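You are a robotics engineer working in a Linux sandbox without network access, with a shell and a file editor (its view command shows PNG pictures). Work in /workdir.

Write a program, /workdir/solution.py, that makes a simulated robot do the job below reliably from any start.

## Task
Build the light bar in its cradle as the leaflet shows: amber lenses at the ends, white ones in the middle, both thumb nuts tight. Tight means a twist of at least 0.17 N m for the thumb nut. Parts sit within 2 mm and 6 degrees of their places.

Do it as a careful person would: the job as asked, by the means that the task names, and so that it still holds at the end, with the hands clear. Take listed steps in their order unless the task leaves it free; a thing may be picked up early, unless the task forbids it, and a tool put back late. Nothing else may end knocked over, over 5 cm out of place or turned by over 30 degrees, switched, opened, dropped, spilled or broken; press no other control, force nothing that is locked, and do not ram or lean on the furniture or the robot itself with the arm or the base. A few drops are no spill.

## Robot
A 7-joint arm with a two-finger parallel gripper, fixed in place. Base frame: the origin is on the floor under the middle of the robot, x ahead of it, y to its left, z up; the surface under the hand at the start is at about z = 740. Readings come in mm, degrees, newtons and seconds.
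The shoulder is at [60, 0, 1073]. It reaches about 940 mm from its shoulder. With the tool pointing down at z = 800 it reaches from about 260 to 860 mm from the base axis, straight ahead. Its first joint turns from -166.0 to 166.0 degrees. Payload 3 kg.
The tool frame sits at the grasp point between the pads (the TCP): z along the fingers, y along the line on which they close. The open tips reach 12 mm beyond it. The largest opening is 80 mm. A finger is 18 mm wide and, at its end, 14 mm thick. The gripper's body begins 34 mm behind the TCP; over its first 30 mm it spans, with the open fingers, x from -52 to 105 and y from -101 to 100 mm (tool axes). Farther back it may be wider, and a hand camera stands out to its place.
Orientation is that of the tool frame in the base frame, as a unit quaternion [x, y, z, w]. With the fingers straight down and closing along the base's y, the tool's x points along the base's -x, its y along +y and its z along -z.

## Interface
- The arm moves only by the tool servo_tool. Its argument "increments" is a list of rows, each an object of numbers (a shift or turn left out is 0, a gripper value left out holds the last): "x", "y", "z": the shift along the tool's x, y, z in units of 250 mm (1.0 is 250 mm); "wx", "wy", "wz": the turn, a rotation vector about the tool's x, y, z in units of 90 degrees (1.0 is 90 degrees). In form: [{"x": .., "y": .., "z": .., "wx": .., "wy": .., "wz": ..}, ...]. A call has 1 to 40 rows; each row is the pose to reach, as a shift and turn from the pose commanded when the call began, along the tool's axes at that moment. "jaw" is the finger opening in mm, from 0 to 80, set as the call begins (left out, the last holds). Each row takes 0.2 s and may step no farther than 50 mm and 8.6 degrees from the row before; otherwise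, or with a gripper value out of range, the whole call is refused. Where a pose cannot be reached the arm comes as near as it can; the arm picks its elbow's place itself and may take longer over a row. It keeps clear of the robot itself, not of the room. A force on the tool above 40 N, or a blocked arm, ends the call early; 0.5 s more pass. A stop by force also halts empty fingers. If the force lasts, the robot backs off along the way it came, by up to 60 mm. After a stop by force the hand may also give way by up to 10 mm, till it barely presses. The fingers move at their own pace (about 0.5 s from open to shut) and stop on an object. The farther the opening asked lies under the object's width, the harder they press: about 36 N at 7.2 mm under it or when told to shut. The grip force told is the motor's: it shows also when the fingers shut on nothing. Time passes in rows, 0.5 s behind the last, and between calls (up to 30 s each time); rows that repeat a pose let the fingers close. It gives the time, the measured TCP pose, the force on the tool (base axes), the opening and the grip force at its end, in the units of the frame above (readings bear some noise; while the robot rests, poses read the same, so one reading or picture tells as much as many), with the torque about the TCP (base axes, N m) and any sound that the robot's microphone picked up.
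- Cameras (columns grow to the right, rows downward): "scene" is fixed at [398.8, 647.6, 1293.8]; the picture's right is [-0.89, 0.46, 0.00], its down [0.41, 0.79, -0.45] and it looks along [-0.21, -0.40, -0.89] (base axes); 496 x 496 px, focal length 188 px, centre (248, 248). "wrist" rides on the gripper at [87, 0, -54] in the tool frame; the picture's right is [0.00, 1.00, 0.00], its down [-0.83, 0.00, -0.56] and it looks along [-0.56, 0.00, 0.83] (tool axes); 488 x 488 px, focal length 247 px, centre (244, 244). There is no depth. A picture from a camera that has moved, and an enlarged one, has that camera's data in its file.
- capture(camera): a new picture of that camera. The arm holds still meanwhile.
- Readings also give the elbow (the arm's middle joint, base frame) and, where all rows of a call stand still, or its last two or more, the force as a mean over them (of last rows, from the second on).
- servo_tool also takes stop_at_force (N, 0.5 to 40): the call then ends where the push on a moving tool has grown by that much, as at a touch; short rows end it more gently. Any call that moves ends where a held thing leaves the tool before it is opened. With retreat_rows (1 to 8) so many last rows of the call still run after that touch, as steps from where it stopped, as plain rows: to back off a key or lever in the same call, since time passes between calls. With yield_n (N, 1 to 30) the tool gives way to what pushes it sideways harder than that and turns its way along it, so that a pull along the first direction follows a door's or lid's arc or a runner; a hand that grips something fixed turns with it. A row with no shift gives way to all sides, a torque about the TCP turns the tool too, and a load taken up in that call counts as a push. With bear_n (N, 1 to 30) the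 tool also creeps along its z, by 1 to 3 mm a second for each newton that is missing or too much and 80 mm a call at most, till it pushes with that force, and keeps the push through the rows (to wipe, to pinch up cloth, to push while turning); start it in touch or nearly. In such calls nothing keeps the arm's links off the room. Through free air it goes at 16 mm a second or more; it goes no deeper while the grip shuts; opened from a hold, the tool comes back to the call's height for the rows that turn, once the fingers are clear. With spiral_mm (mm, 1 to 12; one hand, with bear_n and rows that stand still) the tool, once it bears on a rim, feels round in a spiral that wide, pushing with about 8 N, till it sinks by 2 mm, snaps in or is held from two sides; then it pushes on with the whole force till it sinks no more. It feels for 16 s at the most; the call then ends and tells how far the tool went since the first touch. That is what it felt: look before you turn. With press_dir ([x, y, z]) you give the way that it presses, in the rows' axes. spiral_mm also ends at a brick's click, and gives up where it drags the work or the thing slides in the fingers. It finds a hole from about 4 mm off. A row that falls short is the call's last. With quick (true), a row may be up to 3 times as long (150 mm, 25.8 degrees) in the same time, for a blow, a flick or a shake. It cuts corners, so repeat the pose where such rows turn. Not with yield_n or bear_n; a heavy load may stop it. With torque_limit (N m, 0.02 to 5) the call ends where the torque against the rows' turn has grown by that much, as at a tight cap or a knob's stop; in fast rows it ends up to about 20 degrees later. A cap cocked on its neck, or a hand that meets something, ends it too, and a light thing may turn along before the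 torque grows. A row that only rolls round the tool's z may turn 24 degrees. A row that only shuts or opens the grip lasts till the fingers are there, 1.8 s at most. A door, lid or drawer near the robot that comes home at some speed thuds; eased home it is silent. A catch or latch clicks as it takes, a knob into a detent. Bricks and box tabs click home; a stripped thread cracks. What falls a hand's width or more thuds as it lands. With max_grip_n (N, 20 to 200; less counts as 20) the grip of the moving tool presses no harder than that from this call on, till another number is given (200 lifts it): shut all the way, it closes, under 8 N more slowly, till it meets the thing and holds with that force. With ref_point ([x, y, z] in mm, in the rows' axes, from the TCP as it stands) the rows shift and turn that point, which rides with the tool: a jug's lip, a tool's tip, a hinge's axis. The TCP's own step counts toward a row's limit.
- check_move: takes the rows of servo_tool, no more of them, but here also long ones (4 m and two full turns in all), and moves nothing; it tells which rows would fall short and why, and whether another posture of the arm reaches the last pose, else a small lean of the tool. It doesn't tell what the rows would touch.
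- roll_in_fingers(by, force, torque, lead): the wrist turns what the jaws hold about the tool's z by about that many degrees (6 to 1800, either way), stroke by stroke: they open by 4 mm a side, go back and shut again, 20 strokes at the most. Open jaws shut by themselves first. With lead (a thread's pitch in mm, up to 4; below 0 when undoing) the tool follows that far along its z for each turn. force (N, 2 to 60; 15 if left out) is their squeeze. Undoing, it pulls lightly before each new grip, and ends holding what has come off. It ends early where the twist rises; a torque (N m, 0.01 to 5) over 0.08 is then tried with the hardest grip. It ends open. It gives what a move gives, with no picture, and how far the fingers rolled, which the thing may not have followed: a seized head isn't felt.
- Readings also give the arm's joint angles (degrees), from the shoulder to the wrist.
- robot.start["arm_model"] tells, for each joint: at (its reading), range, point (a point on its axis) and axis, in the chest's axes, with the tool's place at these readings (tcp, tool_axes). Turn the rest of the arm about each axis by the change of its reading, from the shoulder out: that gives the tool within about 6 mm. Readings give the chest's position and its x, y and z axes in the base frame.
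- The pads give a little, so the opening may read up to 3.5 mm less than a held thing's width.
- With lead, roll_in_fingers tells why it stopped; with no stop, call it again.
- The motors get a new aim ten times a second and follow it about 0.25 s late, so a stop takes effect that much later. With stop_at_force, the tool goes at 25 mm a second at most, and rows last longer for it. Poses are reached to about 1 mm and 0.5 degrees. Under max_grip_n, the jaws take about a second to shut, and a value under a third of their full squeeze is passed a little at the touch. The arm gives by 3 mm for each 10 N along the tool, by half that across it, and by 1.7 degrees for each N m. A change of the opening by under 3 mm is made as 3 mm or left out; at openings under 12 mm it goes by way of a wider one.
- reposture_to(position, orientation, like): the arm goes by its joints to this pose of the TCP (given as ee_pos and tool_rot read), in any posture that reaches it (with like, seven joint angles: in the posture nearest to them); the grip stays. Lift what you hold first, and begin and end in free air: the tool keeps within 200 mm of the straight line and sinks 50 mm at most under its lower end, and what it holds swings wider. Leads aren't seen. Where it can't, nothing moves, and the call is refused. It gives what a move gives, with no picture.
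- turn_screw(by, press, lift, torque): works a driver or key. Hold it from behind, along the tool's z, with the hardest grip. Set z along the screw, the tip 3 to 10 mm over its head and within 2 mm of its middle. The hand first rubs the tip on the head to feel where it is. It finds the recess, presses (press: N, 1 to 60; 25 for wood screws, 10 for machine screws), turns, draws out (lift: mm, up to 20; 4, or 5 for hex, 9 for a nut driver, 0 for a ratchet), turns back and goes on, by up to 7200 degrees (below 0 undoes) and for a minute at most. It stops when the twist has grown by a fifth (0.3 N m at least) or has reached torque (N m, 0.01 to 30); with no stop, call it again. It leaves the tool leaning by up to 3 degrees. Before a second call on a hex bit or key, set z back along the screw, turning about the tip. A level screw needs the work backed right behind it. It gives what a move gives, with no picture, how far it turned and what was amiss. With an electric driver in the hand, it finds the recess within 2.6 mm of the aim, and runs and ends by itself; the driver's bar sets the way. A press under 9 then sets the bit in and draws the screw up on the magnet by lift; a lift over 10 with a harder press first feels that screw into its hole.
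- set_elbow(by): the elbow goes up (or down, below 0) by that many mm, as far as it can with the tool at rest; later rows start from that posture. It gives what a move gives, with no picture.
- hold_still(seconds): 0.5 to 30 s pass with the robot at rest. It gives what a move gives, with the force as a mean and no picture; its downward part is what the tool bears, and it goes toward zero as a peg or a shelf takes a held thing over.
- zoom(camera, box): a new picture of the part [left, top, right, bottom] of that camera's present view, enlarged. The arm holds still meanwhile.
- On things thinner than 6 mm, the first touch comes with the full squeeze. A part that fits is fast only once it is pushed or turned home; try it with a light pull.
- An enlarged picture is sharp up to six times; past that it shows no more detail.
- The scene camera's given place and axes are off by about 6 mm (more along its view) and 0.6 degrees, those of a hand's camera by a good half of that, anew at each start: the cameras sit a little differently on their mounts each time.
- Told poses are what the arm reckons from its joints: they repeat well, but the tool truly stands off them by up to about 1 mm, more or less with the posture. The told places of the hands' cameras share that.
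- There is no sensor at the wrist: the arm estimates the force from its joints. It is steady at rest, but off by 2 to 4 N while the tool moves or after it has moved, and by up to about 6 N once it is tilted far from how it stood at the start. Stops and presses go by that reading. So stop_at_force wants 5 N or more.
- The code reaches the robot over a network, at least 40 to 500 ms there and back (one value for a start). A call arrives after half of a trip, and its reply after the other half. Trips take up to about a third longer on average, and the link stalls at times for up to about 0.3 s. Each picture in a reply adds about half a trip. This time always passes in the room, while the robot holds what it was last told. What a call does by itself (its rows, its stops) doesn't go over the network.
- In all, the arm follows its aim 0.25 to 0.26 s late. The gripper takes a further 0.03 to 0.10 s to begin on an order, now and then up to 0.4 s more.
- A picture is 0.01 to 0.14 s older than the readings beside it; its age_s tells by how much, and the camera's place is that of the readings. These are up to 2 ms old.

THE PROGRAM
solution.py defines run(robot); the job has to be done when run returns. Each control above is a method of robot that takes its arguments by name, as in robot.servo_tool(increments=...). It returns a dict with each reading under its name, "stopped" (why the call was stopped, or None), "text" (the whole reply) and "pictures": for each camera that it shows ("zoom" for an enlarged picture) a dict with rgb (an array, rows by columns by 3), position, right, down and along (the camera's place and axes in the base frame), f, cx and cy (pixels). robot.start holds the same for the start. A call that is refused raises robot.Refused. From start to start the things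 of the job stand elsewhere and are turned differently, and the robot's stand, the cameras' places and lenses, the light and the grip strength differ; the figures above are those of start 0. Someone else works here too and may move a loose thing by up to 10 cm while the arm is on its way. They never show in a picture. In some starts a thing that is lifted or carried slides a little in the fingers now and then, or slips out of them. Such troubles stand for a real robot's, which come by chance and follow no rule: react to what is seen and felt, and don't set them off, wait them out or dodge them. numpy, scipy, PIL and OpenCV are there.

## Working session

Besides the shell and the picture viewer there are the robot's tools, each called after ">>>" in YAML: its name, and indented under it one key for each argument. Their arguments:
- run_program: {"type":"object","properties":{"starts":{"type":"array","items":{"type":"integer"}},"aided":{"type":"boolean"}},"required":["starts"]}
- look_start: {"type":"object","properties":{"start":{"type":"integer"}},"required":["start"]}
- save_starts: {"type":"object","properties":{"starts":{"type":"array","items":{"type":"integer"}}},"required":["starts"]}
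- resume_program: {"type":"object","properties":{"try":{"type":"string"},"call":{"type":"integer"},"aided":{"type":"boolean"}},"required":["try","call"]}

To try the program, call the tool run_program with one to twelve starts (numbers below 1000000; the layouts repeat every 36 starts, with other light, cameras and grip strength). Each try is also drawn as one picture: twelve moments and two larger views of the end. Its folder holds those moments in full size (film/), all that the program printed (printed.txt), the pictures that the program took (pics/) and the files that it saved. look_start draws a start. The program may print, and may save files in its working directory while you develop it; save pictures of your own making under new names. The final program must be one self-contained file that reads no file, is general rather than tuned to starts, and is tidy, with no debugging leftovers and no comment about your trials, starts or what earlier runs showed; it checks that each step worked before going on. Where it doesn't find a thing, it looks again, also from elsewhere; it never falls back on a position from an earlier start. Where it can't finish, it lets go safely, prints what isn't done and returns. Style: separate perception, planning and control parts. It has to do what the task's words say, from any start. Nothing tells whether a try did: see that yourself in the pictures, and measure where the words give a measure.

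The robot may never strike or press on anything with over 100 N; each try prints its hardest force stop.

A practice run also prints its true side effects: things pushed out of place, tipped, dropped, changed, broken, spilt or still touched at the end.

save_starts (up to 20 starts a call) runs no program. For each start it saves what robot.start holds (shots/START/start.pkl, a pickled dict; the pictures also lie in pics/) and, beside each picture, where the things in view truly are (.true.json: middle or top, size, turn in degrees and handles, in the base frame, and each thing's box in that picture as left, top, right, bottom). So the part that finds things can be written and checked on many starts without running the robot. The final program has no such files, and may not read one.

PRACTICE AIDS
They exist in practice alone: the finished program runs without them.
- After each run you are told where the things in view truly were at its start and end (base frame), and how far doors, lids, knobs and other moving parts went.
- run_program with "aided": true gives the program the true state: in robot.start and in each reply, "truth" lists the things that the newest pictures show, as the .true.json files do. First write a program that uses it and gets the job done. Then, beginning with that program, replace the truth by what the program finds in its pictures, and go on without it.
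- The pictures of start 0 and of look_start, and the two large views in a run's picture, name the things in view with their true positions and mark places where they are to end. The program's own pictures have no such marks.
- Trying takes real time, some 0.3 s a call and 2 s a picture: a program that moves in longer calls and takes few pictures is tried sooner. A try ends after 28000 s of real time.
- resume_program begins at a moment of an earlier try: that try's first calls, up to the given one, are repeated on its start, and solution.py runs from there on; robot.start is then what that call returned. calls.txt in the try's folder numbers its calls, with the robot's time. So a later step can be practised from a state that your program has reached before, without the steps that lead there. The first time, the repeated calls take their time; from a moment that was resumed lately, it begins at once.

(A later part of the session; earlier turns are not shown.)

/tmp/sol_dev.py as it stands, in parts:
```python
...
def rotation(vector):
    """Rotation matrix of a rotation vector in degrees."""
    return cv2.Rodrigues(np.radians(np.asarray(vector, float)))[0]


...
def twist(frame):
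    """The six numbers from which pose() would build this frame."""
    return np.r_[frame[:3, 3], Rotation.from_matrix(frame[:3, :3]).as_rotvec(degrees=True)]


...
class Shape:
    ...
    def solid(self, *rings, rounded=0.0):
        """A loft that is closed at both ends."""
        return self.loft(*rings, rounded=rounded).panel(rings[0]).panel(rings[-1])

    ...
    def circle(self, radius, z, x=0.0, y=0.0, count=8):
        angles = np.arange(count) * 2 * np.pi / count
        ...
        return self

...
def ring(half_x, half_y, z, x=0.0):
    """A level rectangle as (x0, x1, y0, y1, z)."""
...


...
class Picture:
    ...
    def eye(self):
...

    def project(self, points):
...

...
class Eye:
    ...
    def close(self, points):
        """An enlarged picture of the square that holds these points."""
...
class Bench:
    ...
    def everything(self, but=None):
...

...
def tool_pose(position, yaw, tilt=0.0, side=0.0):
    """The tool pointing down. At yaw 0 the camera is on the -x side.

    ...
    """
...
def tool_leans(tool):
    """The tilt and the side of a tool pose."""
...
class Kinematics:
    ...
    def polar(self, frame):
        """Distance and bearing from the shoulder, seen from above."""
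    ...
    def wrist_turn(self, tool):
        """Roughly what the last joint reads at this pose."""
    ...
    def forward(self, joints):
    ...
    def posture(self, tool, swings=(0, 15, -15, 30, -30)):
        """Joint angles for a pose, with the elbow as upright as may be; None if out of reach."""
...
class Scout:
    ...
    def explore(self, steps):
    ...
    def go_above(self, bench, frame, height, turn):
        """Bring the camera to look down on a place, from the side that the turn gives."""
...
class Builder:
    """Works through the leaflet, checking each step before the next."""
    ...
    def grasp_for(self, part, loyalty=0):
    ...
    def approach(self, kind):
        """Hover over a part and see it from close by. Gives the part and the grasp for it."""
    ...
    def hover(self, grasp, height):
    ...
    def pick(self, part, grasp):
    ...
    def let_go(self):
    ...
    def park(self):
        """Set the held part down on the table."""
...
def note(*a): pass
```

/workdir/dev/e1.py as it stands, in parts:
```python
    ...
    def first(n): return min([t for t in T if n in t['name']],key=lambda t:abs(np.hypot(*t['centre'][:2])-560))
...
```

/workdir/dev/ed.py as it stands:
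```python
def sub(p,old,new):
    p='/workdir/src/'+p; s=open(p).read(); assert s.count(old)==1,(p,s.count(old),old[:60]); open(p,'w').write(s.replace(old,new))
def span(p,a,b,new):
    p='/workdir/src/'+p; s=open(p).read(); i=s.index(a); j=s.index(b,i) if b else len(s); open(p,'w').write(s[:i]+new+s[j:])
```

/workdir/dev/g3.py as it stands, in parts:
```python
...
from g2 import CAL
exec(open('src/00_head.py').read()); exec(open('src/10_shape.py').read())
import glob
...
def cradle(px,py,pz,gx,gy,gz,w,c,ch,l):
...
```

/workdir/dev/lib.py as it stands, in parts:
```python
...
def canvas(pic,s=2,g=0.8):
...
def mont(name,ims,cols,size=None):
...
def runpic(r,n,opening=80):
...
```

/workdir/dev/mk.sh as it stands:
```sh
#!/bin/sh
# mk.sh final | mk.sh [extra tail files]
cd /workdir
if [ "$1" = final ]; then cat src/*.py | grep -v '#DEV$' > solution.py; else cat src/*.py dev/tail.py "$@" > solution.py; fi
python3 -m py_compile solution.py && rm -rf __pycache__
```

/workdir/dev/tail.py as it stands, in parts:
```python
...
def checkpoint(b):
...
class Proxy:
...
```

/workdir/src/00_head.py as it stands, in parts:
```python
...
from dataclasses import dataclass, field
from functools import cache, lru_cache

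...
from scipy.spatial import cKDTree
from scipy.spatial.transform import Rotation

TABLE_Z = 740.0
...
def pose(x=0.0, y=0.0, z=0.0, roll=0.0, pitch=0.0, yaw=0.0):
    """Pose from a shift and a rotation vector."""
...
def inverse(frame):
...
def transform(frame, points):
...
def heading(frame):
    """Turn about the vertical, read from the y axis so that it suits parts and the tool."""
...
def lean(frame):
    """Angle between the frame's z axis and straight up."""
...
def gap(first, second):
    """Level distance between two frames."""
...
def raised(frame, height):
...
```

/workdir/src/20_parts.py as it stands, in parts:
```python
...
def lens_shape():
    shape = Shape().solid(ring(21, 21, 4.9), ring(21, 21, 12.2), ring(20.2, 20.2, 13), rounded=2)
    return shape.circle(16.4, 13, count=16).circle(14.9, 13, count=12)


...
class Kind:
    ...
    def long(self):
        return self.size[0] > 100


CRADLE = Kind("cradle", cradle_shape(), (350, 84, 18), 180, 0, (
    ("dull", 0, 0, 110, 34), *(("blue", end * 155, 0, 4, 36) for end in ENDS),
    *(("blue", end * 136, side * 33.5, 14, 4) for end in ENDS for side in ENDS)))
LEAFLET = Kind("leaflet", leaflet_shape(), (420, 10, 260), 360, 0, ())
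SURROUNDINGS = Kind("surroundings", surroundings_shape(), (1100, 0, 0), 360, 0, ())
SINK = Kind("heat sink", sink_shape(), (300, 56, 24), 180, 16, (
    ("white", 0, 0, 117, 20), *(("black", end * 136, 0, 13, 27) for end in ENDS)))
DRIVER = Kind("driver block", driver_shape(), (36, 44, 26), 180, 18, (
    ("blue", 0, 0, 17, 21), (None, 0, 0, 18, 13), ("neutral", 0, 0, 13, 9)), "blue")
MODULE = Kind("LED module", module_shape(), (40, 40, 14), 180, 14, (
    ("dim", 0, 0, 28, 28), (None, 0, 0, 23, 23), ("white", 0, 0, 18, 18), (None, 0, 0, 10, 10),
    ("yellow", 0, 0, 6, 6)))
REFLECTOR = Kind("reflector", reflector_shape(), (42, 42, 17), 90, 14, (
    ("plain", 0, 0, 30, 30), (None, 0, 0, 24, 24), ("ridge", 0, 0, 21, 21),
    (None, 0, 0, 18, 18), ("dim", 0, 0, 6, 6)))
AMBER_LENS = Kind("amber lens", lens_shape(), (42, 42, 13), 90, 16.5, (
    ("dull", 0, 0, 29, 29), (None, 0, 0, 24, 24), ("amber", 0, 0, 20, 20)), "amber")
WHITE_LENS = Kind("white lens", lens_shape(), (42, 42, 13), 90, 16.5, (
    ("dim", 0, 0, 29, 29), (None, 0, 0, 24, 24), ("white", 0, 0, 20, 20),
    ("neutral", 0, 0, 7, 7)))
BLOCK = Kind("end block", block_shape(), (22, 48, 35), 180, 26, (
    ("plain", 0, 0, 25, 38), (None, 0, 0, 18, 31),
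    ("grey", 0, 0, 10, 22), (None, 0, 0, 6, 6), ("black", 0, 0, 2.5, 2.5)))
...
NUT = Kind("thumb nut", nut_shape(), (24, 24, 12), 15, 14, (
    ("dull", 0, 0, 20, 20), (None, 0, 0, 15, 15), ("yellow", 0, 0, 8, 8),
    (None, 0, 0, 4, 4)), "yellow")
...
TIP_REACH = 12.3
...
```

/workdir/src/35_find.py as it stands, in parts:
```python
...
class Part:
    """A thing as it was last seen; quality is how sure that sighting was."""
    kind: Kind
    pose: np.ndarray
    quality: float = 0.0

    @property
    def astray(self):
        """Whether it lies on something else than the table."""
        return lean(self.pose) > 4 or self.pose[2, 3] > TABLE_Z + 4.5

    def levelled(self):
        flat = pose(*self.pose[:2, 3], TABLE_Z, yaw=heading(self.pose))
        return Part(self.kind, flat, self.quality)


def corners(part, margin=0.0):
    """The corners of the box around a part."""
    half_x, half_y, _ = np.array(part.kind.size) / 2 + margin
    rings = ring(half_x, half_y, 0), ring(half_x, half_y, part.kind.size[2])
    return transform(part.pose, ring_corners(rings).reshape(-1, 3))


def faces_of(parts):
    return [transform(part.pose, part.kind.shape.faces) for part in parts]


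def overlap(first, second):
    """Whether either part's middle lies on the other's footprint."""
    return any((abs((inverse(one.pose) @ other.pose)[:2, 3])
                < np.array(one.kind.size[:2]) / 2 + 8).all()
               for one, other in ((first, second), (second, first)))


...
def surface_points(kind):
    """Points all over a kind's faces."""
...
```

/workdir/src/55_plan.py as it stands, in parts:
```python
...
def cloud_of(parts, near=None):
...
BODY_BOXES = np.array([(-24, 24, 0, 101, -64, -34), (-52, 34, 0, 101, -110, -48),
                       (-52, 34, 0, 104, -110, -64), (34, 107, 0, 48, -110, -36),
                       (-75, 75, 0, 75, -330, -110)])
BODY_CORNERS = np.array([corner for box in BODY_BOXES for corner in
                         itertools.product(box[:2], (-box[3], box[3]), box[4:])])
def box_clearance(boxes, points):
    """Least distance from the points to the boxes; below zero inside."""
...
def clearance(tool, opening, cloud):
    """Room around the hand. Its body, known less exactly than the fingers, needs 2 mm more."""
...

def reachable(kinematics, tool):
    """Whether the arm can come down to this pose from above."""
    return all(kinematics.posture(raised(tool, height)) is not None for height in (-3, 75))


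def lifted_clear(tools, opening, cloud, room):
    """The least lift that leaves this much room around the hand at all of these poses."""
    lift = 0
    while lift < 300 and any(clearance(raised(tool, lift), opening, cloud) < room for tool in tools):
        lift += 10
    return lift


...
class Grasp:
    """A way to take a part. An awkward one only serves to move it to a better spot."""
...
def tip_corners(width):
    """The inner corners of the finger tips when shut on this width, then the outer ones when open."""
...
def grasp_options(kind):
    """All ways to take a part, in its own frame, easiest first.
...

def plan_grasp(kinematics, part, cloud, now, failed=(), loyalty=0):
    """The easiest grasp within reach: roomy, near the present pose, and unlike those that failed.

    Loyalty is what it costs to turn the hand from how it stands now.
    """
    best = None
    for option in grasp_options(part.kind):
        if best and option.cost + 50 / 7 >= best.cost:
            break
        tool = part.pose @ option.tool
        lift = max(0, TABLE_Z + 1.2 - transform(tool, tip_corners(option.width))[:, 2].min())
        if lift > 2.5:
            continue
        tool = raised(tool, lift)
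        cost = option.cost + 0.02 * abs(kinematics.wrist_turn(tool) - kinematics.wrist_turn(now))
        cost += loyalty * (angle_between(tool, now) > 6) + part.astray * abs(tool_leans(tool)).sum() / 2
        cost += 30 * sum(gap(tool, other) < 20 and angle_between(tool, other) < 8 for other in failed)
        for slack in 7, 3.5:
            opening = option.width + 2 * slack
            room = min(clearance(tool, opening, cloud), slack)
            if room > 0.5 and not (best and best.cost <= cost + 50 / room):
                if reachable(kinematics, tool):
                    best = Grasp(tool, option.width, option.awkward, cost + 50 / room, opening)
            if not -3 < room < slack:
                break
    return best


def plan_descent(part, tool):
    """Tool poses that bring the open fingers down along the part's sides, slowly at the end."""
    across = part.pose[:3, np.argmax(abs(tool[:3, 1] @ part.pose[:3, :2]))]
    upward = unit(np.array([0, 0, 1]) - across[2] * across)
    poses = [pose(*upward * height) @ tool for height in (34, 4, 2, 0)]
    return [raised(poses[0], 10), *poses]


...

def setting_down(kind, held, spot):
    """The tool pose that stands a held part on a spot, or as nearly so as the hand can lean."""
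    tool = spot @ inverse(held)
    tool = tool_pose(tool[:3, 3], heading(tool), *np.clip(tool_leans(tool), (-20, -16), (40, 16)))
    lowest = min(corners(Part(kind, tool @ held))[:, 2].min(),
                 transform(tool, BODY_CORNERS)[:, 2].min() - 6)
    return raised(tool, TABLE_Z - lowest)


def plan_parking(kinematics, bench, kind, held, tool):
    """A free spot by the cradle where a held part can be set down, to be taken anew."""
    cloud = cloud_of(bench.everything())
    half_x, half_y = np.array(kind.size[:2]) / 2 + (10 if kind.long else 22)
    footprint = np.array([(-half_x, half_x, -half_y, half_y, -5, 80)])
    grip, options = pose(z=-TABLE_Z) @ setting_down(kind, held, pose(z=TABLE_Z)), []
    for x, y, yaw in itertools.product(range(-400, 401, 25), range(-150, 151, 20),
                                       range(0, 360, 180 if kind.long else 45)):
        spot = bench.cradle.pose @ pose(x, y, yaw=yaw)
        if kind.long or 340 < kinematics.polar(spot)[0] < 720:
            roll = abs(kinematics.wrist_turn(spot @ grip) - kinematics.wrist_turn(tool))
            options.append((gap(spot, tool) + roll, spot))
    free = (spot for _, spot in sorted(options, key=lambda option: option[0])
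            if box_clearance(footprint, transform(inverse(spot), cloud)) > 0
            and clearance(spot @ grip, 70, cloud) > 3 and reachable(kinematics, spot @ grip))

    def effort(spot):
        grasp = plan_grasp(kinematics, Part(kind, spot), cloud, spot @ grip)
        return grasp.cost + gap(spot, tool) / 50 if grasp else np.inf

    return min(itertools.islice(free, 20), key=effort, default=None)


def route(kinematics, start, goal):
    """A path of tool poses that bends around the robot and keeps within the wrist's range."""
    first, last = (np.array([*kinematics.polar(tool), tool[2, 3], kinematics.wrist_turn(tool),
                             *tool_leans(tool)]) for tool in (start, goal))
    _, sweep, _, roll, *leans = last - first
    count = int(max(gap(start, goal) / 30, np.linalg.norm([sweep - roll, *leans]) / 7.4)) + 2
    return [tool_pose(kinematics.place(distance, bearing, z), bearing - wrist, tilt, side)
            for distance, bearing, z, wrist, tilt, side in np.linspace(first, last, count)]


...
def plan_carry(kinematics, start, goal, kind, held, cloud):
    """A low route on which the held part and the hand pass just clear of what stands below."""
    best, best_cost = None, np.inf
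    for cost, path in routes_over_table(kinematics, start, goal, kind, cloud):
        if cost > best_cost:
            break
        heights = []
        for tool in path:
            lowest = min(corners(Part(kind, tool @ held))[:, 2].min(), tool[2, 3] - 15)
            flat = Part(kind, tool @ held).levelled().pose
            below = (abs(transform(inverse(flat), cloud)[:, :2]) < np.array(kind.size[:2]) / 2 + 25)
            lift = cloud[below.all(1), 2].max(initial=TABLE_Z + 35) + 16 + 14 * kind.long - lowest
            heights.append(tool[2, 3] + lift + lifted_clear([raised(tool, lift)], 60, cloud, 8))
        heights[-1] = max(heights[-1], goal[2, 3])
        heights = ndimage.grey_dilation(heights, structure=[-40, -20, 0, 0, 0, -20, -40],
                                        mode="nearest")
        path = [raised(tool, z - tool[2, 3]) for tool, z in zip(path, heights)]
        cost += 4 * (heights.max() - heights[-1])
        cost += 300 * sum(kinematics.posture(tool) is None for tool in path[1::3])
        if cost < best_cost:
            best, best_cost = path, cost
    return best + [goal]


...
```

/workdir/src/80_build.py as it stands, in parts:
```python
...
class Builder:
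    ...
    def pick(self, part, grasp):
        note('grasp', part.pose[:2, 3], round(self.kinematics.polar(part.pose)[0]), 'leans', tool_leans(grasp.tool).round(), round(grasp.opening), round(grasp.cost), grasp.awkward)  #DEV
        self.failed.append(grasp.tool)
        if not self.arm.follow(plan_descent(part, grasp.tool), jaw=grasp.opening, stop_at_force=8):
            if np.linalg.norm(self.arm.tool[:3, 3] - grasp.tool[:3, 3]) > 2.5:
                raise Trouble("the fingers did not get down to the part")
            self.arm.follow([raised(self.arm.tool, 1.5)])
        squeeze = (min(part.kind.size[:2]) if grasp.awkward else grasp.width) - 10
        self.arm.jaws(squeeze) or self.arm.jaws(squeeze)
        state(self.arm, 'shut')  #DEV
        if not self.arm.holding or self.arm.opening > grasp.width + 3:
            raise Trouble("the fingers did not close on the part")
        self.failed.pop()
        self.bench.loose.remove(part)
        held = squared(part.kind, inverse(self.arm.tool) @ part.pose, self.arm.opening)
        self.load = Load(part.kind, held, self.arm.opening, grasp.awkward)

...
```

View /workdir/runs/024_start54/film.png

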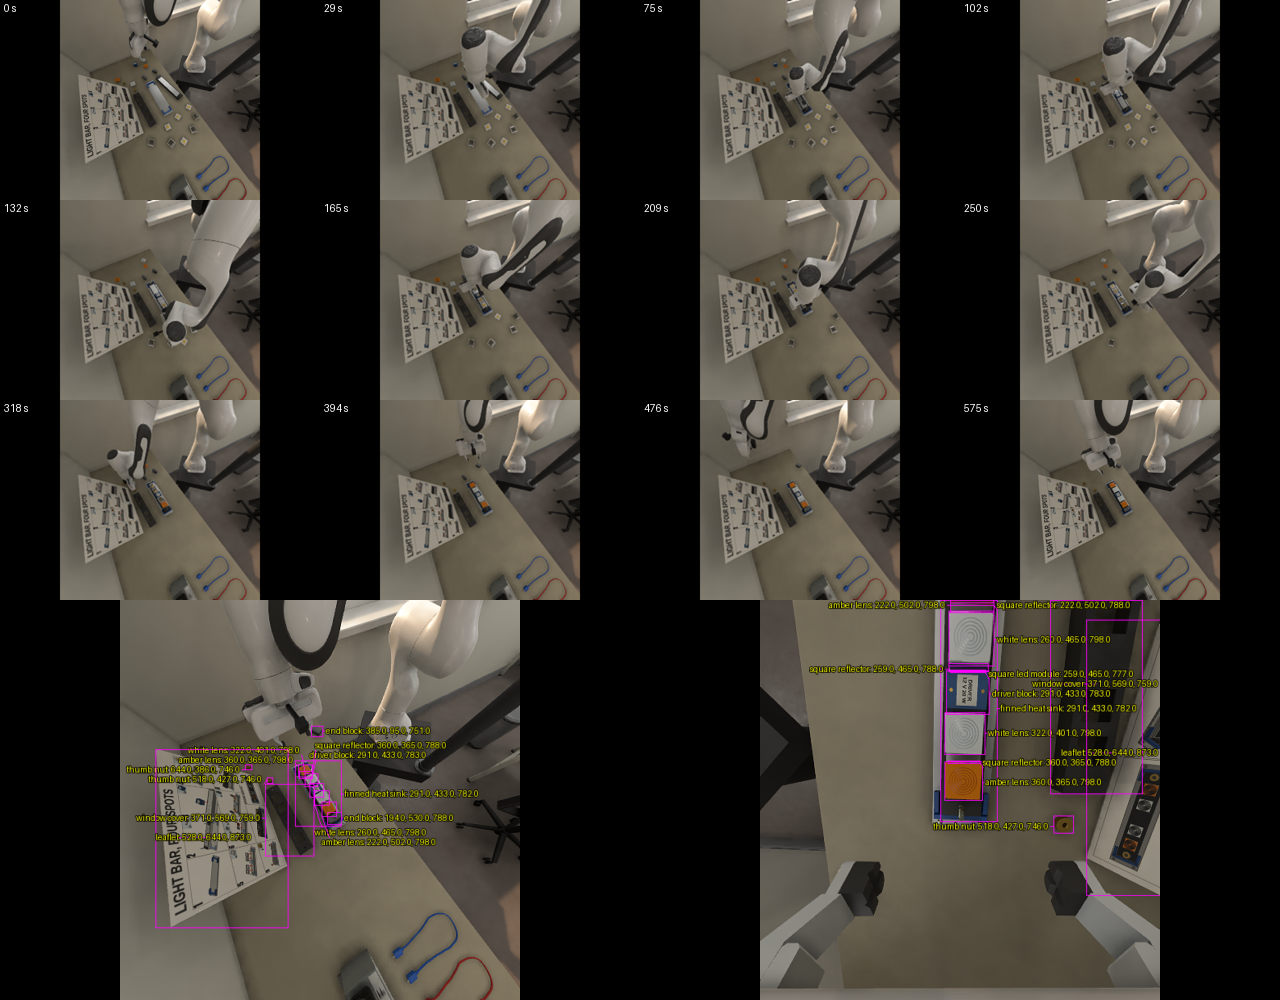

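```bash
cd /workdir/dev && grep -A8 "^\[313 p122\] !! trouble" ../runs/024_start55/log.txt | cut -c1-200; cat > t27.py <<'E'
from lib import *
ims=[]
for r,ns,c in ('024_55',(126,127,128),(549,-278,751)),('024_54',(75,76,77,78),(385,95,751)):
  for n in ns:
    _,p=runpic(r,n); u=p.project(np.array(c,float)); h=42*p.focal/np.linalg.norm(p.eye-c); print(r,n,u,h)
    if (u<0).any() or (u>488).any(): continue
    ims.append(cv2.resize(cv2.getRectSubPix(canvas(p,1),(int(2*h),int(2*h)),tuple(map(float,u))),(400,400),interpolation=cv2.INTER_CUBIC))
mont('a',ims,3)
E
python3 t27.py
```

```text
[313 p122] !! trouble the part slipped out of the fingers
[320 p126] bench [('window cover', 600.0, 100.0, 0.81), ('thumb nut', 547.0, -130.0, 0.97), ('thumb nut', 622.0, -142.0, 0.9)]
[329 p132] bench [('window cover', 600.0, 100.0, 0.81), ('thumb nut', 547.0, -130.0, 0.97), ('thumb nut', 622.0, -142.0, 0.9)]
[354 p150] bench [('window cover', 600.0, 100.0, 0.81), ('thumb nut', 547.0, -130.0, 0.97), ('thumb nut', 622.0, -142.0, 0.9)]
[359 p154] bench [('window cover', 600.0, 100.0, 0.81), ('thumb nut', 547.0, -130.0, 0.97), ('thumb nut', 622.0, -141.0, 0.92)]
[364 p158] bench [('window cover', 600.0, 100.0, 0.81), ('thumb nut', 547.0, -130.0, 0.97), ('thumb nut', 622.0, -141.0, 0.92)]
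[369 p162] bench [('window cover', 600.0, 100.0, 0.81), ('thumb nut', 547.0, -130.0, 0.97), ('thumb nut', 622.0, -141.0, 0.92)]
[374 p166] bench [('window cover', 600.0, 100.0, 0.81), ('thumb nut', 547.0, -130.0, 0.97), ('thumb nut', 622.0, -141.0, 0.92)]
[379 p170] bench [('window cover', 600.0, 100.0, 0.81), ('thumb nut', 547.0, -130.0, 0.97), ('thumb nut', 622.0, -141.0, 0.92)]
024_55 126 [228.34 278.47] 76.94883030266715
024_55 127 [267.58 288.69] 92.0228071365371
024_55 128 [234.65 235.67] 94.43086551348954
024_54 75 [181.12 186.72] 35.47266219237134
024_54 76 [292.94 285.59] 57.31552740121228
024_54 77 [ -7.71 285.52] 57.315468517380324
024_54 78 [ 97.03 163.64] 77.62120242453342
```

View /workdir/view/a.png

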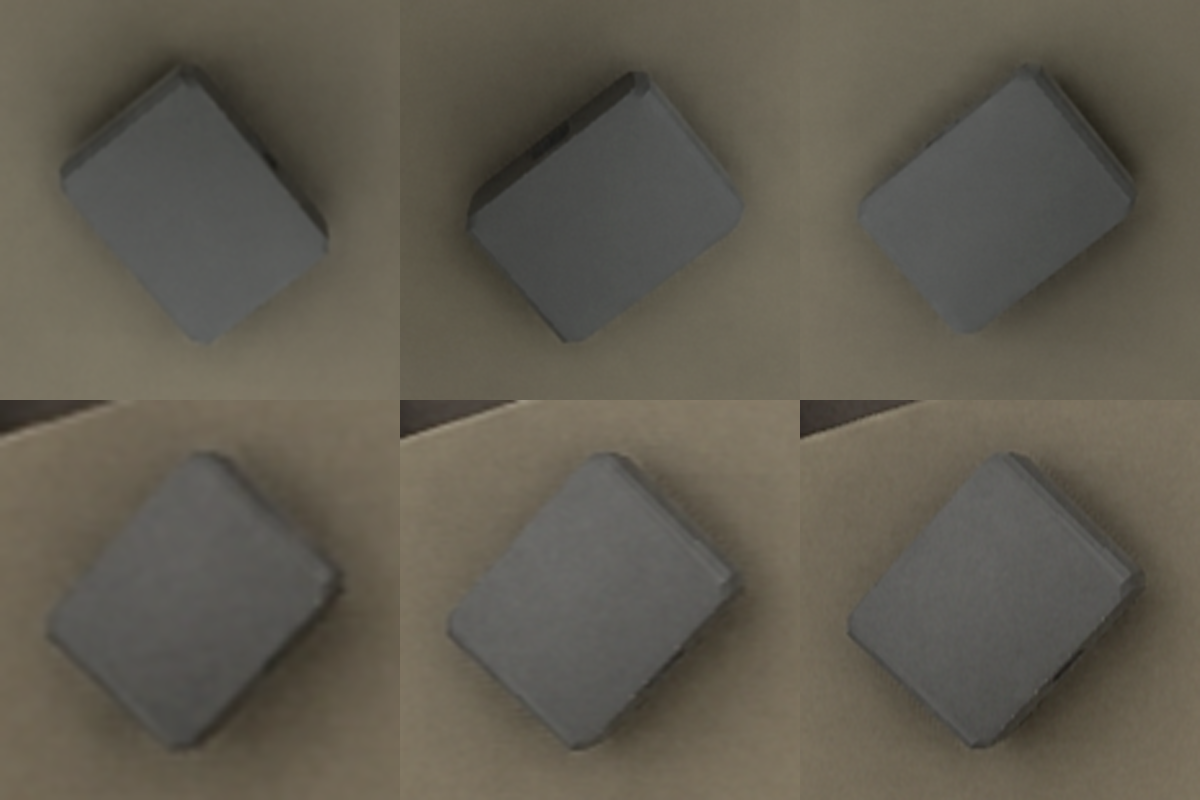

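```bash
cd /workdir && cp -r src src_v24 && cd dev && cat > /tmp/e.py <<'E'
from ed import *
sub('20_parts.py','''        return self.size[0] > 100
''','''        return self.size[0] > 100

    @cached_property
    def sides(self):
        """A frame in the middle of each side that it can lie on, z inward; the underside first."""
        turns = (0, 0), (0, 90), (0, -90), (90, 0), (-90, 0), (180, 0)
        frames = [pose(0, 0, self.size[2] / 2, *turn) for turn in turns[:1 if self.long else 6]]
        return [frame @ pose(z=-abs(frame[:3, 2]) @ self.size / 2) for frame in frames]
''')
sub('00_head.py','import cache, lru_cache','import cache, cached_property, lru_cache')
span('35_find.py','    @property\n    def astray','def corners','''    @property
    def astray(self):
        """Whether it does anything else than stand on the table."""
        return lean(self.pose) > 4 or self.pose[2, 3] > TABLE_Z + 4.5

    @property
    def stance(self):
        """The number of the side that is down."""
        return int(np.argmax([self.pose[2] @ side[:, 2] for side in self.kind.sides]))

    @property
    def floor(self):
        """The level frame on the table under it."""
        lowest = self.pose @ self.kind.sides[self.stance]
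        return pose(*lowest[:2, 3], TABLE_Z, yaw=heading(lowest))

    def levelled(self):
        return Part(self.kind, self.floor @ inverse(self.kind.sides[self.stance]), self.quality)


''')
sub('35_find.py','(inverse(one.pose) @ other.pose)','(inverse(one.floor) @ other.floor)')
sub('55_plan.py','''            flat = Part(kind, tool @ held).levelled().pose
''','''            flat = Part(kind, tool @ held).floor
''')
sub('55_plan.py','part.pose[:3, :2]))]','part.pose[:3, :3]))]')
span('55_plan.py','def setting_down','def route(','''def setting_down(kind, held, spot):
    """The tool pose that gives a held part this pose on the table, as far as the hand can lean."""
    tool = spot @ inverse(held)
    leans, outline = np.clip(tool_leans(tool), (-38, -16), (58, 16)), corners(Part(kind, held))
    for share in np.linspace(1, 0.4, 10):
        tool = tool_pose(tool[:3, 3], heading(tool), *leans * share)
        part, tips, body = (transform(tool, points)[:, 2].min()
                            for points in (outline, tip_corners(0), BODY_CORNERS))
        if part < min(tips, body - 5):
            break
    return raised(tool, TABLE_Z - min(part, tips, body - 5))


def best_rest(kind, held):
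    """The most upright way to lay a held part down so that it stays: (cost, pose over the spot)."""
    options = []
    for side in kind.sides:
        *footprint, height = abs(side[:3, :3].T) @ kind.size
        tipping = min(0.75 * np.degrees(np.arctan2(min(footprint), height)), 35)
        reached = setting_down(kind, held, raised(inverse(side), TABLE_Z)) @ held
        fall = corners(Part(kind, reached))[:, 2].min() - TABLE_Z
        options.append((lean(side) + 90 * (lean(reached @ side) / tipping) ** 2 + 10 * fall,
                        inverse(side)))
    return min(options, key=lambda option: option[0])


def plan_parking(kinematics, bench, kind, held, tool):
    """A pose on free table by the cradle in which a held part can be left, to be taken anew."""
    cloud, (_, rest) = cloud_of(bench.everything()), best_rest(kind, held)
    half_x, half_y = np.array(kind.size[:2]) / 2 + (10 if kind.long else 22)
    footprint = np.array([(-half_x, half_x, -half_y, half_y, -5, 80)])
    grip, options = raised(setting_down(kind, held, raised(rest, TABLE_Z)), -TABLE_Z), []
    for x, y, yaw in itertools.product(range(-400, 401, 25), range(-150, 151, 20),
                                       range(0, 360, 180 if kind.long else 45)):
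        spot = bench.cradle.pose @ pose(x, y, yaw=yaw)
        if kind.long or 340 < kinematics.polar(spot)[0] < 720:
            roll = abs(kinematics.wrist_turn(spot @ grip) - kinematics.wrist_turn(tool))
            options.append((gap(spot, tool) + roll, spot))
    free = (spot for _, spot in sorted(options, key=lambda option: option[0])
            if box_clearance(footprint, transform(inverse(spot), cloud)) > 0
            and clearance(raised(spot @ grip, 1), 70, cloud) > 3
            and reachable(kinematics, spot @ grip, cloud))

    def effort(spot):
        grasp = plan_grasp(kinematics, Part(kind, spot @ rest), cloud, spot @ grip)
        return grasp.cost + gap(spot, tool) / 50 if grasp else np.inf

    best = min(itertools.islice(free, 20), key=effort, default=None)
    return None if best is None else best @ rest


''')
span('55_plan.py','def reachable','def lifted_clear','''def reachable(kinematics, tool, cloud):
    """Whether the arm can come down to this pose from above, with its wrist clear of things."""
    joints = kinematics.posture(raised(tool, -3))
    if joints is None or kinematics.posture(raised(tool, 75)) is None:
        return False
    _, points, axes = kinematics.forward(joints)
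    wrist = points[5] + np.outer((-65, 0, 65), axes[5])
    return min(wrist[:, 2].min() - TABLE_Z, cdist(wrist, cloud).min(initial=np.inf)) > 68


''')
sub('00_head.py','from scipy.spatial.transform','from scipy.spatial.distance import cdist\nfrom scipy.spatial.transform')
sub('55_plan.py','''                if reachable(kinematics, tool):
                    best =''','''                if reachable(kinematics, tool, cloud):
                    best =''')
sub('55_plan.py','''        if reachable(kinematics, tool):''','''        if reachable(kinematics, tool, cloud):''')
sub('55_plan.py','< 280]','< 330]')
sub('55_plan.py','def plan_grasp(','''@cache
def rolling_options(kind, stance):
    """All ways to take a toppled part, first those that can roll it a quarter towards upright."""
    options = []
    for turn in range(0, 360, 90):
        frame = kind.sides[stance] @ pose(yaw=turn)
        local = transform(inverse(frame), surface_points(kind))
        half_length, half_width, height = local.max(0)
        wall = local[local[:, 1] > half_width - 0.5]
        for tilt, shift, z in itertools.product((-30, -25, -20, -10, 0, 30, 40, 45, 50, 55),
                                                (-1, 0, 1), np.arange(2, height - 7, 8)):
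            tool = tool_pose((shift * (half_length - 5), 0, z), 0, tilt)
            tool = tool @ pose(9 * np.sign(tilt), 0, -TIP_REACH)
            touching = (abs(transform(inverse(tool), wall)[:, ::2] - (0, 3)) < 9).all(1).sum()
            if touching > 2 and box_clearance(BODY_BOXES, transform(inverse(tool), local)) > 4:
                cost = 4 * best_rest(kind, inverse(frame @ tool))[0] + 150 / touching
                options.append(Grasp(frame @ tool, 2 * half_width, True, cost))
    return sorted(options, key=lambda option: option.cost)


def plan_grasp(''')
sub('55_plan.py','''    for option in grasp_options(part.kind):
''','''    for option in rolling_options(part.kind, part.stance) if part.stance else grasp_options(part.kind):
''')
sub('80_build.py','''        squeeze = (min(part.kind.size[:2]) if grasp.awkward else grasp.width) - 10
''','''        squeeze = (min(grasp.width, *part.kind.size[:2]) if grasp.awkward else grasp.width) - 10
''')
E
PYTHONPATH=. python3 /tmp/e.py; cat > t28.py <<'E'
from lib import *
for k in DRIVER,MODULE,REFLECTOR,WHITE_LENS,BLOCK,NUT:
  for st in 1,3,5:
    t=time.time(); O=rolling_options(k,st); P=raised(inverse(k.sides[st]),740); out=[]; seen=set()
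    for o in O:
        T=P@o.tool; tl=round(tool_leans(T)[0]); low=transform(T,BODY_CORNERS)[:,2].min()-740
        if low<3.5 or tl in seen: continue
        seen.add(tl); c,rest=best_rest(k,inverse(o.tool)); S=setting_down(k,inverse(o.tool),raised(rest,740))
        out.append(f'{o.cost:.0f}: {tl}({low:.0f})->{tool_leans(S)[0]:.0f} L{lean(rest):.0f}')
    print(k.name,st,len(O),round(time.time()-t,1),' | '.join(out[:6]))
E
python3 t28.py
```

```text
driver block 1 456 0.6 19: 55(17)->-30 L0 | 19: -30(11)->54 L0 | 39: 50(16)->-30 L0 | 43: -25(4)->54 L0 | 61: -20(38)->58 L0 | 73: 45(22)->-30 L0
driver block 3 528 0.7 18: 55(17)->-30 L0 | 20: -30(11)->54 L0 | 36: -25(36)->58 L0 | 38: 50(24)->-30 L0 | 52: -20(38)->58 L0 | 64: 45(46)->-33 L0
driver block 5 352 0.5 374: 50(8)->-38 L90 | 376: 55(9)->-33 L90 | 387: -30(11)->58 L90 | 392: -25(4)->58 L90 | 403: 45(14)->-38 L90 | 441: -20(14)->58 L90
LED module 1 419 0.6 50: 55(9)->-23 L0 | 68: -30(19)->46 L0 | 73: 50(24)->-25 L0 | 76: -25(28)->50 L0 | 122: 45(30)->-25 L0 | 123: -20(30)->50 L0
LED module 3 419 0.6 50: 55(9)->-23 L0 | 68: -30(19)->46 L0 | 73: 50(24)->-25 L0 | 76: -25(28)->50 L0 | 122: 45(30)->-25 L0 | 123: -20(30)->50 L0
LED module 5 120 0.2 409: 50(8)->-35 L90 | 456: -25(4)->58 L90 | 530: 45(14)->-35 L90 | 618: -20(14)->58 L90 | 729: 0(48)->-0 L180 | 730: -10(33)->-10 L180
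reflector 1 520 0.7 36: 55(25)->-26 L0 | 37: -30(11)->50 L0 | 56: 50(32)->-28 L0 | 73: -25(12)->50 L0 | 95: -20(46)->54 L0 | 96: 45(30)->-28 L0
reflector 3 520 0.7 36: 55(25)->-26 L0 | 37: -30(11)->50 L0 | 56: 50(32)->-28 L0 | 73: -25(12)->50 L0 | 95: -20(46)->54 L0 | 96: 45(30)->-28 L0
reflector 5 240 0.4 398: 55(9)->-35 L90 | 401: 50(8)->-35 L90 | 436: -25(4)->58 L90 | 492: 45(14)->-35 L90 | 560: -20(14)->58 L90 | 651: 40(21)->-35 L90
white lens 1 528 0.7 41: 55(25)->-26 L0 | 43: -30(19)->50 L0 | 75: 50(24)->-25 L0 | 77: -25(20)->50 L0 | 124: 45(46)->-28 L0 | 129: -20(30)->50 L0
white lens 3 528 0.7 41: 55(25)->-26 L0 | 43: -30(19)->50 L0 | 75: 50(24)->-25 L0 | 77: -25(20)->50 L0 | 124: 45(46)->-28 L0 | 129: -20(30)->50 L0
white lens 5 0 0.0 
end block 1 234 0.4 25: 55(9)->-33 L0 | 40: -25(4)->58 L0 | 43: 50(8)->-33 L0 | 97: -20(14)->58 L0 | 100: 45(14)->-33 L0 | 190: 40(21)->-33 L0
end block 3 500 0.7 11: -30(19)->58 L0 | 13: 55(9)->-33 L0 | 38: -25(12)->58 L0 | 40: 50(16)->-33 L0 | 67: 45(38)->-35 L0 | 97: -20(22)->58 L0
end block 5 452 0.7 372: 55(9)->-35 L90 | 374: 50(16)->-38 L90 | 375: -30(11)->58 L90 | 404: -25(20)->54 L90 | 421: 45(22)->-38 L90 | 442: -20(30)->54 L90
thumb nut 1 183 0.3 152: 50(8)->-20 L0 | 217: 45(14)->-20 L0 | 297: 40(21)->-20 L0 | 377: -10(41)->-10 L90 | 379: -25(12)->-25 L90 | 379: 30(33)->30 L90
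thumb nut 3 183 0.3 152: 50(8)->-20 L0 | 217: 45(14)->-20 L0 | 297: 40(21)->-20 L0 | 377: -10(41)->-10 L90 | 379: -25(12)->-25 L90 | 379: 30(33)->30 L90
thumb nut 5 52 0.1 605: 50(8)->-25 L90 | 761: 45(14)->-25 L90 | 770: -20(14)->-20 L180 | 770: -10(33)->-10 L180 | 770: 0(48)->-0 L180 | 770: 40(21)->40 L180
```

```bash
cd /workdir/dev && cat > /tmp/e.py <<'E'
from ed import *
sub('20_parts.py','''    return shape.circle(16.4, 13''','''    shape.solid(ring(17, 17, 0), ring(17, 17, 4.9), rounded=2)
    return shape.circle(16.4, 13''')
E
PYTHONPATH=. python3 /tmp/e.py; python3 t28.py | grep lens; cat > e8.py <<'E'

import os
START=int(os.getcwd().split('start')[-1])
def topple(b,kind,times):
    part,_=b.approach(kind); part.pose=part.levelled().pose@kind.sides[5]; ml=b.measure_load; b.measure_load=lambda: None
    for i in range(times):
        g=b.grasp_for(part)
        if not g: note('!! no grasp'); break
        b.hover(g,55); b.eye.close(corners(part,25)); b.pick(part,g); b.eye.robot.capture(camera='scene'); b.park(); part=b.bench.loose[-1]
        note('parked',kind.name,part.stance,twist(part.floor))
        for turn,dx in (90,0),(-90,0),(0,60),(180,-60):
            b.scout.go_above(b.bench,pose(*rotation([0,0,b.kinematics.polar(part.floor)[1]])[:,0]*-dx)@part.floor,70,turn); b.eye.close(corners(part,14)); note('view')
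    b.measure_load=ml; part.quality=0.4
def run(robot):
    b=Builder(Proxy(robot)); b.bench=b.scout.explore(list(b.todo)); checkpoint(b)
    for kind in {0:(BLOCK,NUT),1:(WHITE_LENS,DRIVER),2:(MODULE,REFLECTOR),3:(AMBER_LENS,BLOCK)}[START%4]:
        try: topple(b,kind,2)
        except Trouble as t: note('!! trouble',t); b.let_go()
E
./mk.sh dev/e8.py
```

```text
white lens 1 511 0.8 41: 55(25)->-26 L0 | 71: -30(19)->46 L0 | 75: 50(24)->-25 L0 | 79: -25(28)->50 L0 | 124: 45(46)->-28 L0 | 131: -20(38)->50 L0
white lens 3 511 0.7 41: 55(25)->-26 L0 | 71: -30(19)->46 L0 | 75: 50(24)->-25 L0 | 79: -25(28)->50 L0 | 124: 45(46)->-28 L0 | 131: -20(38)->50 L0
white lens 5 120 0.2 442: 50(8)->-35 L90 | 496: -25(4)->58 L90 | 594: 45(14)->-35 L90 | 697: -20(14)->58 L90 | 739: 0(48)->-0 L180 | 741: -10(33)->-10 L180
```

>>> run_program:
  starts: [0,1,2,3]
  aided: true

```text
start 0: the program ran to its end; ended at 268 s after 133 calls; force stops 0; side effects: none; picture: runs/025_start0/film.png
truly, at the start (base frame, mm): finned heat sink middle [213.0, 392.0, 776.0], turned -39.0 degrees; driver block middle [608.0, 154.0, 753.0], turned -63.0 degrees; square led module middle [158.0, 674.0, 747.0], turned 142.0 degrees; square reflector middle [-10.0, 623.0, 748.0], turned 84.0 degrees; amber lens middle [455.0, 143.0, 746.0], turned -39.0 degrees; square led module middle [95.0, 592.0, 747.0], turned 55.0 degrees; square reflector middle [88.0, 722.0, 748.0], turned 125.0 degrees; white lens middle [531.0, 63.0, 746.0], turned 96.0 degrees; square led module middle [250.0, 795.0, 747.0], turned 16.0 degrees; square reflector middle [47.0, 671.0, 748.0], turned 118.0 degrees; white lens middle [508.0, 197.0, 746.0], turned -77.0 degrees; square led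 module middle [60.0, 523.0, 747.0], turned -152.0 degrees; square reflector middle [103.0, 838.0, 748.0], turned -53.0 degrees; amber lens middle [710.0, 275.0, 746.0], turned 18.0 degrees; window cover middle [358.0, 585.0, 759.0], turned 133.0 degrees; end block middle [514.0, 423.0, 758.0], turned 106.0 degrees
truly, at the end (base frame, mm): finned heat sink middle [213.0, 392.0, 776.0], turned -39.0 degrees; driver block middle [608.0, 154.0, 753.0], turned -63.0 degrees; square led module middle [158.0, 674.0, 747.0], turned 142.0 degrees; square reflector middle [-10.0, 623.0, 748.0], turned 84.0 degrees; square led module middle [95.0, 592.0, 747.0], turned 55.0 degrees; square reflector middle [88.0, 722.0, 748.0], turned 125.0 degrees; square led module middle [250.0, 795.0, 747.0], turned 16.0 degrees; square reflector middle [47.0, 671.0, 748.0], turned 118.0 degrees; square led module middle [60.0, 523.0, 747.0], turned -152.0 degrees; square reflector middle [103.0, 838.0, 748.0], turned -53.0 degrees; amber lens middle [710.0, 275.0, 746.0], turned 18.0 degrees; window cover middle [358.0, 585.0, 759.0], turned 133.0 degrees; end block middle [514.0, 423.0, 758.0], turned 106.0 degrees; end block middle [499.0, 286.0, 758.0], turned -90.0 degrees; thumb nut middle [695.0, 434.0, 746.0], turned 3.0 degrees; thumb nut middle [584.0, 329.0, 751.0], turned -1.0 degrees

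start 1: the program ran to its end; ended at 249 s after 134 calls; force stops 0; side effects: none; picture: runs/025_start1/film.png
truly, at the start (base frame, mm): finned heat sink middle [233.0, 385.0, 776.0], turned -32.0 degrees; driver block middle [401.0, 247.0, 753.0], turned 26.0 degrees; square led module middle [57.0, 550.0, 747.0], turned 43.0 degrees; square reflector middle [227.0, 839.0, 748.0], turned -91.0 degrees; amber lens middle [544.0, 201.0, 746.0], turned -151.0 degrees; square led module middle [160.0, 646.0, 747.0], turned -59.0 degrees; square reflector middle [50.0, 644.0, 748.0], turned 82.0 degrees; white lens middle [486.0, 157.0, 746.0], turned 48.0 degrees; square led module middle [-8.0, 587.0, 747.0], turned -71.0 degrees; square reflector middle [-19.0, 698.0, 748.0], turned -87.0 degrees; white lens middle [559.0, 118.0, 746.0], turned 40.0 degrees; square led module middle [99.0, 770.0, 747.0], turned 180.0 degrees; square reflector middle [237.0, 702.0, 748.0], turned -127.0 degrees; amber lens middle [639.0, 239.0, 746.0], turned 148.0 degrees; window cover middle [431.0, 564.0, 759.0], turned -48.0 degrees; end block middle [356.0, 531.0, 758.0], turned -122.0 degrees
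truly, at the end (base frame, mm): finned heat sink middle [233.0, 385.0, 776.0], turned -32.0 degrees; driver block middle [663.0, 316.0, 753.0], turned 45.0 degrees; square led module middle [57.0, 550.0, 747.0], turned 43.0 degrees; square reflector middle [227.0, 839.0, 748.0], turned -91.0 degrees; amber lens middle [544.0, 201.0, 746.0], turned -151.0 degrees; square led module middle [160.0, 646.0, 747.0], turned -59.0 degrees; square reflector middle [50.0, 644.0, 748.0], turned 82.0 degrees; white lens middle [486.0, 157.0, 746.0], turned 48.0 degrees; square led module middle [-8.0, 587.0, 747.0], turned -71.0 degrees; square reflector middle [-19.0, 698.0, 748.0], turned -87.0 degrees; white lens middle [499.0, 76.0, 746.0], turned -135.0 degrees; square led module middle [99.0, 770.0, 747.0], turned 180.0 degrees; square reflector middle [237.0, 702.0, 748.0], turned -127.0 degrees; amber lens middle [639.0, 239.0, 746.0], turned 148.0 degrees; window cover middle [431.0, 564.0, 759.0], turned -48.0 degrees; end block middle [356.0, 531.0, 758.0], turned -122.0 degrees

start 2: the program crashed; ended at 259 s after 116 calls; force stops 0; side effects: wl cup2 is still touched; picture: runs/025_start2/film.png
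truly, at the start (base frame, mm): finned heat sink middle [332.0, 56.0, 776.0], turned -87.0 degrees; driver block middle [442.0, -225.0, 753.0], turned 0.0 degrees; square led module middle [346.0, 265.0, 747.0], turned 56.0 degrees; square reflector middle [365.0, 384.0, 748.0], turned 110.0 degrees; amber lens middle [394.0, -371.0, 746.0], turned -44.0 degrees; square led module middle [361.0, 467.0, 747.0], turned 111.0 degrees; square reflector middle [628.0, 473.0, 748.0], turned -143.0 degrees; white lens middle [309.0, -350.0, 746.0], turned -108.0 degrees; square led module middle [462.0, 460.0, 747.0], turned -28.0 degrees; square reflector middle [443.0, 340.0, 748.0], turned -166.0 degrees; white lens middle [473.0, -337.0, 746.0], turned 133.0 degrees; square led module middle [529.0, 354.0, 747.0], turned 46.0 degrees; square reflector middle [711.0, 348.0, 748.0], turned -106.0 degrees; amber lens middle [616.0, -394.0, 746.0], turned 124.0 degrees; window cover middle [585.0, 75.0, 759.0], turned 86.0 degrees; end block middle [595.0, -225.0, 758.0], turned -5.0 degrees
truly, at the end (base frame, mm): finned heat sink middle [332.0, 56.0, 776.0], turned -87.0 degrees; driver block middle [442.0, -225.0, 753.0], turned 0.0 degrees; square led module middle [346.0, 265.0, 747.0], turned 56.0 degrees; square reflector middle [365.0, 384.0, 748.0], turned 110.0 degrees; amber lens middle [394.0, -371.0, 746.0], turned -44.0 degrees; square led module middle [315.0, 454.0, 747.0], turned 45.0 degrees; square reflector middle [628.0, 473.0, 748.0], turned -143.0 degrees; white lens middle [309.0, -350.0, 746.0], turned -108.0 degrees; square led module middle [462.0, 460.0, 747.0], turned -28.0 degrees; square reflector middle [447.0, 370.0, 761.0], turned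 -45.0 degrees; white lens middle [473.0, -337.0, 746.0], turned 133.0 degrees; square led module middle [529.0, 354.0, 747.0], turned 46.0 degrees; amber lens middle [616.0, -394.0, 746.0], turned 124.0 degrees; window cover middle [585.0, 75.0, 759.0], turned 86.0 degrees; end block middle [595.0, -225.0, 758.0], turned -5.0 degrees; end block middle [302.0, -240.0, 758.0], turned -58.0 degrees
Traceback (most recent call last):
  File "solution.py", line 1990, in run
    try: topple(b,kind,2)
         ~~~~~~^^^^^^^^^^
  File "solution.py", line 1982, in topple
    b.hover(g,55); b.eye.close(corners(part,25)); b.pick(part,g); b.eye.robot.capture(camera='scene'); b.park(); part=b.bench.loose[-1]
                                                                                                       ~~~~~~^^
  File "solution.py", line 1826, in park
    raise Stuck("there is no room to set a part down")
<run_path>.Stuck: there is no room to set a part down

start 3: the program ran to its end; ended at 257 s after 124 calls; force stops 0; side effects: none; picture: runs/025_start3/film.png
truly, at the start (base frame, mm): finned heat sink middle [299.0, 248.0, 776.0], turned 128.0 degrees; driver block middle [509.0, 180.0, 753.0], turned 128.0 degrees; square led module middle [116.0, 461.0, 747.0], turned -139.0 degrees; square reflector middle [178.0, 511.0, 748.0], turned 159.0 degrees; amber lens middle [598.0, 146.0, 746.0], turned -20.0 degrees; square led module middle [191.0, 415.0, 747.0], turned -132.0 degrees; square reflector middle [320.0, 723.0, 748.0], turned 95.0 degrees; white lens middle [459.0, 37.0, 746.0], turned -114.0 degrees; square led module middle [56.0, 629.0, 747.0], turned 72.0 degrees; square reflector middle [251.0, 615.0, 748.0], turned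 8.0 degrees; white lens middle [687.0, 203.0, 746.0], turned -166.0 degrees; square led module middle [-11.0, 524.0, 747.0], turned -131.0 degrees; square reflector middle [177.0, 793.0, 748.0], turned -115.0 degrees; amber lens middle [798.0, 302.0, 746.0], turned -7.0 degrees; window cover middle [452.0, 459.0, 759.0], turned -40.0 degrees; end block middle [689.0, 53.0, 758.0], turned -32.0 degrees
truly, at the end (base frame, mm): finned heat sink middle [299.0, 248.0, 776.0], turned 128.0 degrees; driver block middle [509.0, 180.0, 753.0], turned 128.0 degrees; square led module middle [116.0, 461.0, 747.0], turned -139.0 degrees; square reflector middle [178.0, 511.0, 748.0], turned 159.0 degrees; amber lens middle [531.0, 20.0, 746.0], turned 0.0 degrees; square led module middle [191.0, 415.0, 747.0], turned -132.0 degrees; square reflector middle [320.0, 723.0, 748.0], turned 95.0 degrees; white lens middle [459.0, 37.0, 746.0], turned -114.0 degrees; square led module middle [56.0, 629.0, 747.0], turned 72.0 degrees; square reflector middle [251.0, 615.0, 748.0], turned 8.0 degrees; white lens middle [687.0, 203.0, 746.0], turned -166.0 degrees; square led module middle [-11.0, 524.0, 747.0], turned -131.0 degrees; square reflector middle [177.0, 793.0, 748.0], turned -115.0 degrees; amber lens middle [798.0, 302.0, 746.0], turned -7.0 degrees; window cover middle [452.0, 459.0, 759.0], turned -40.0 degrees; end block middle [639.0, 73.0, 758.0], turned 135.0 degrees
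```

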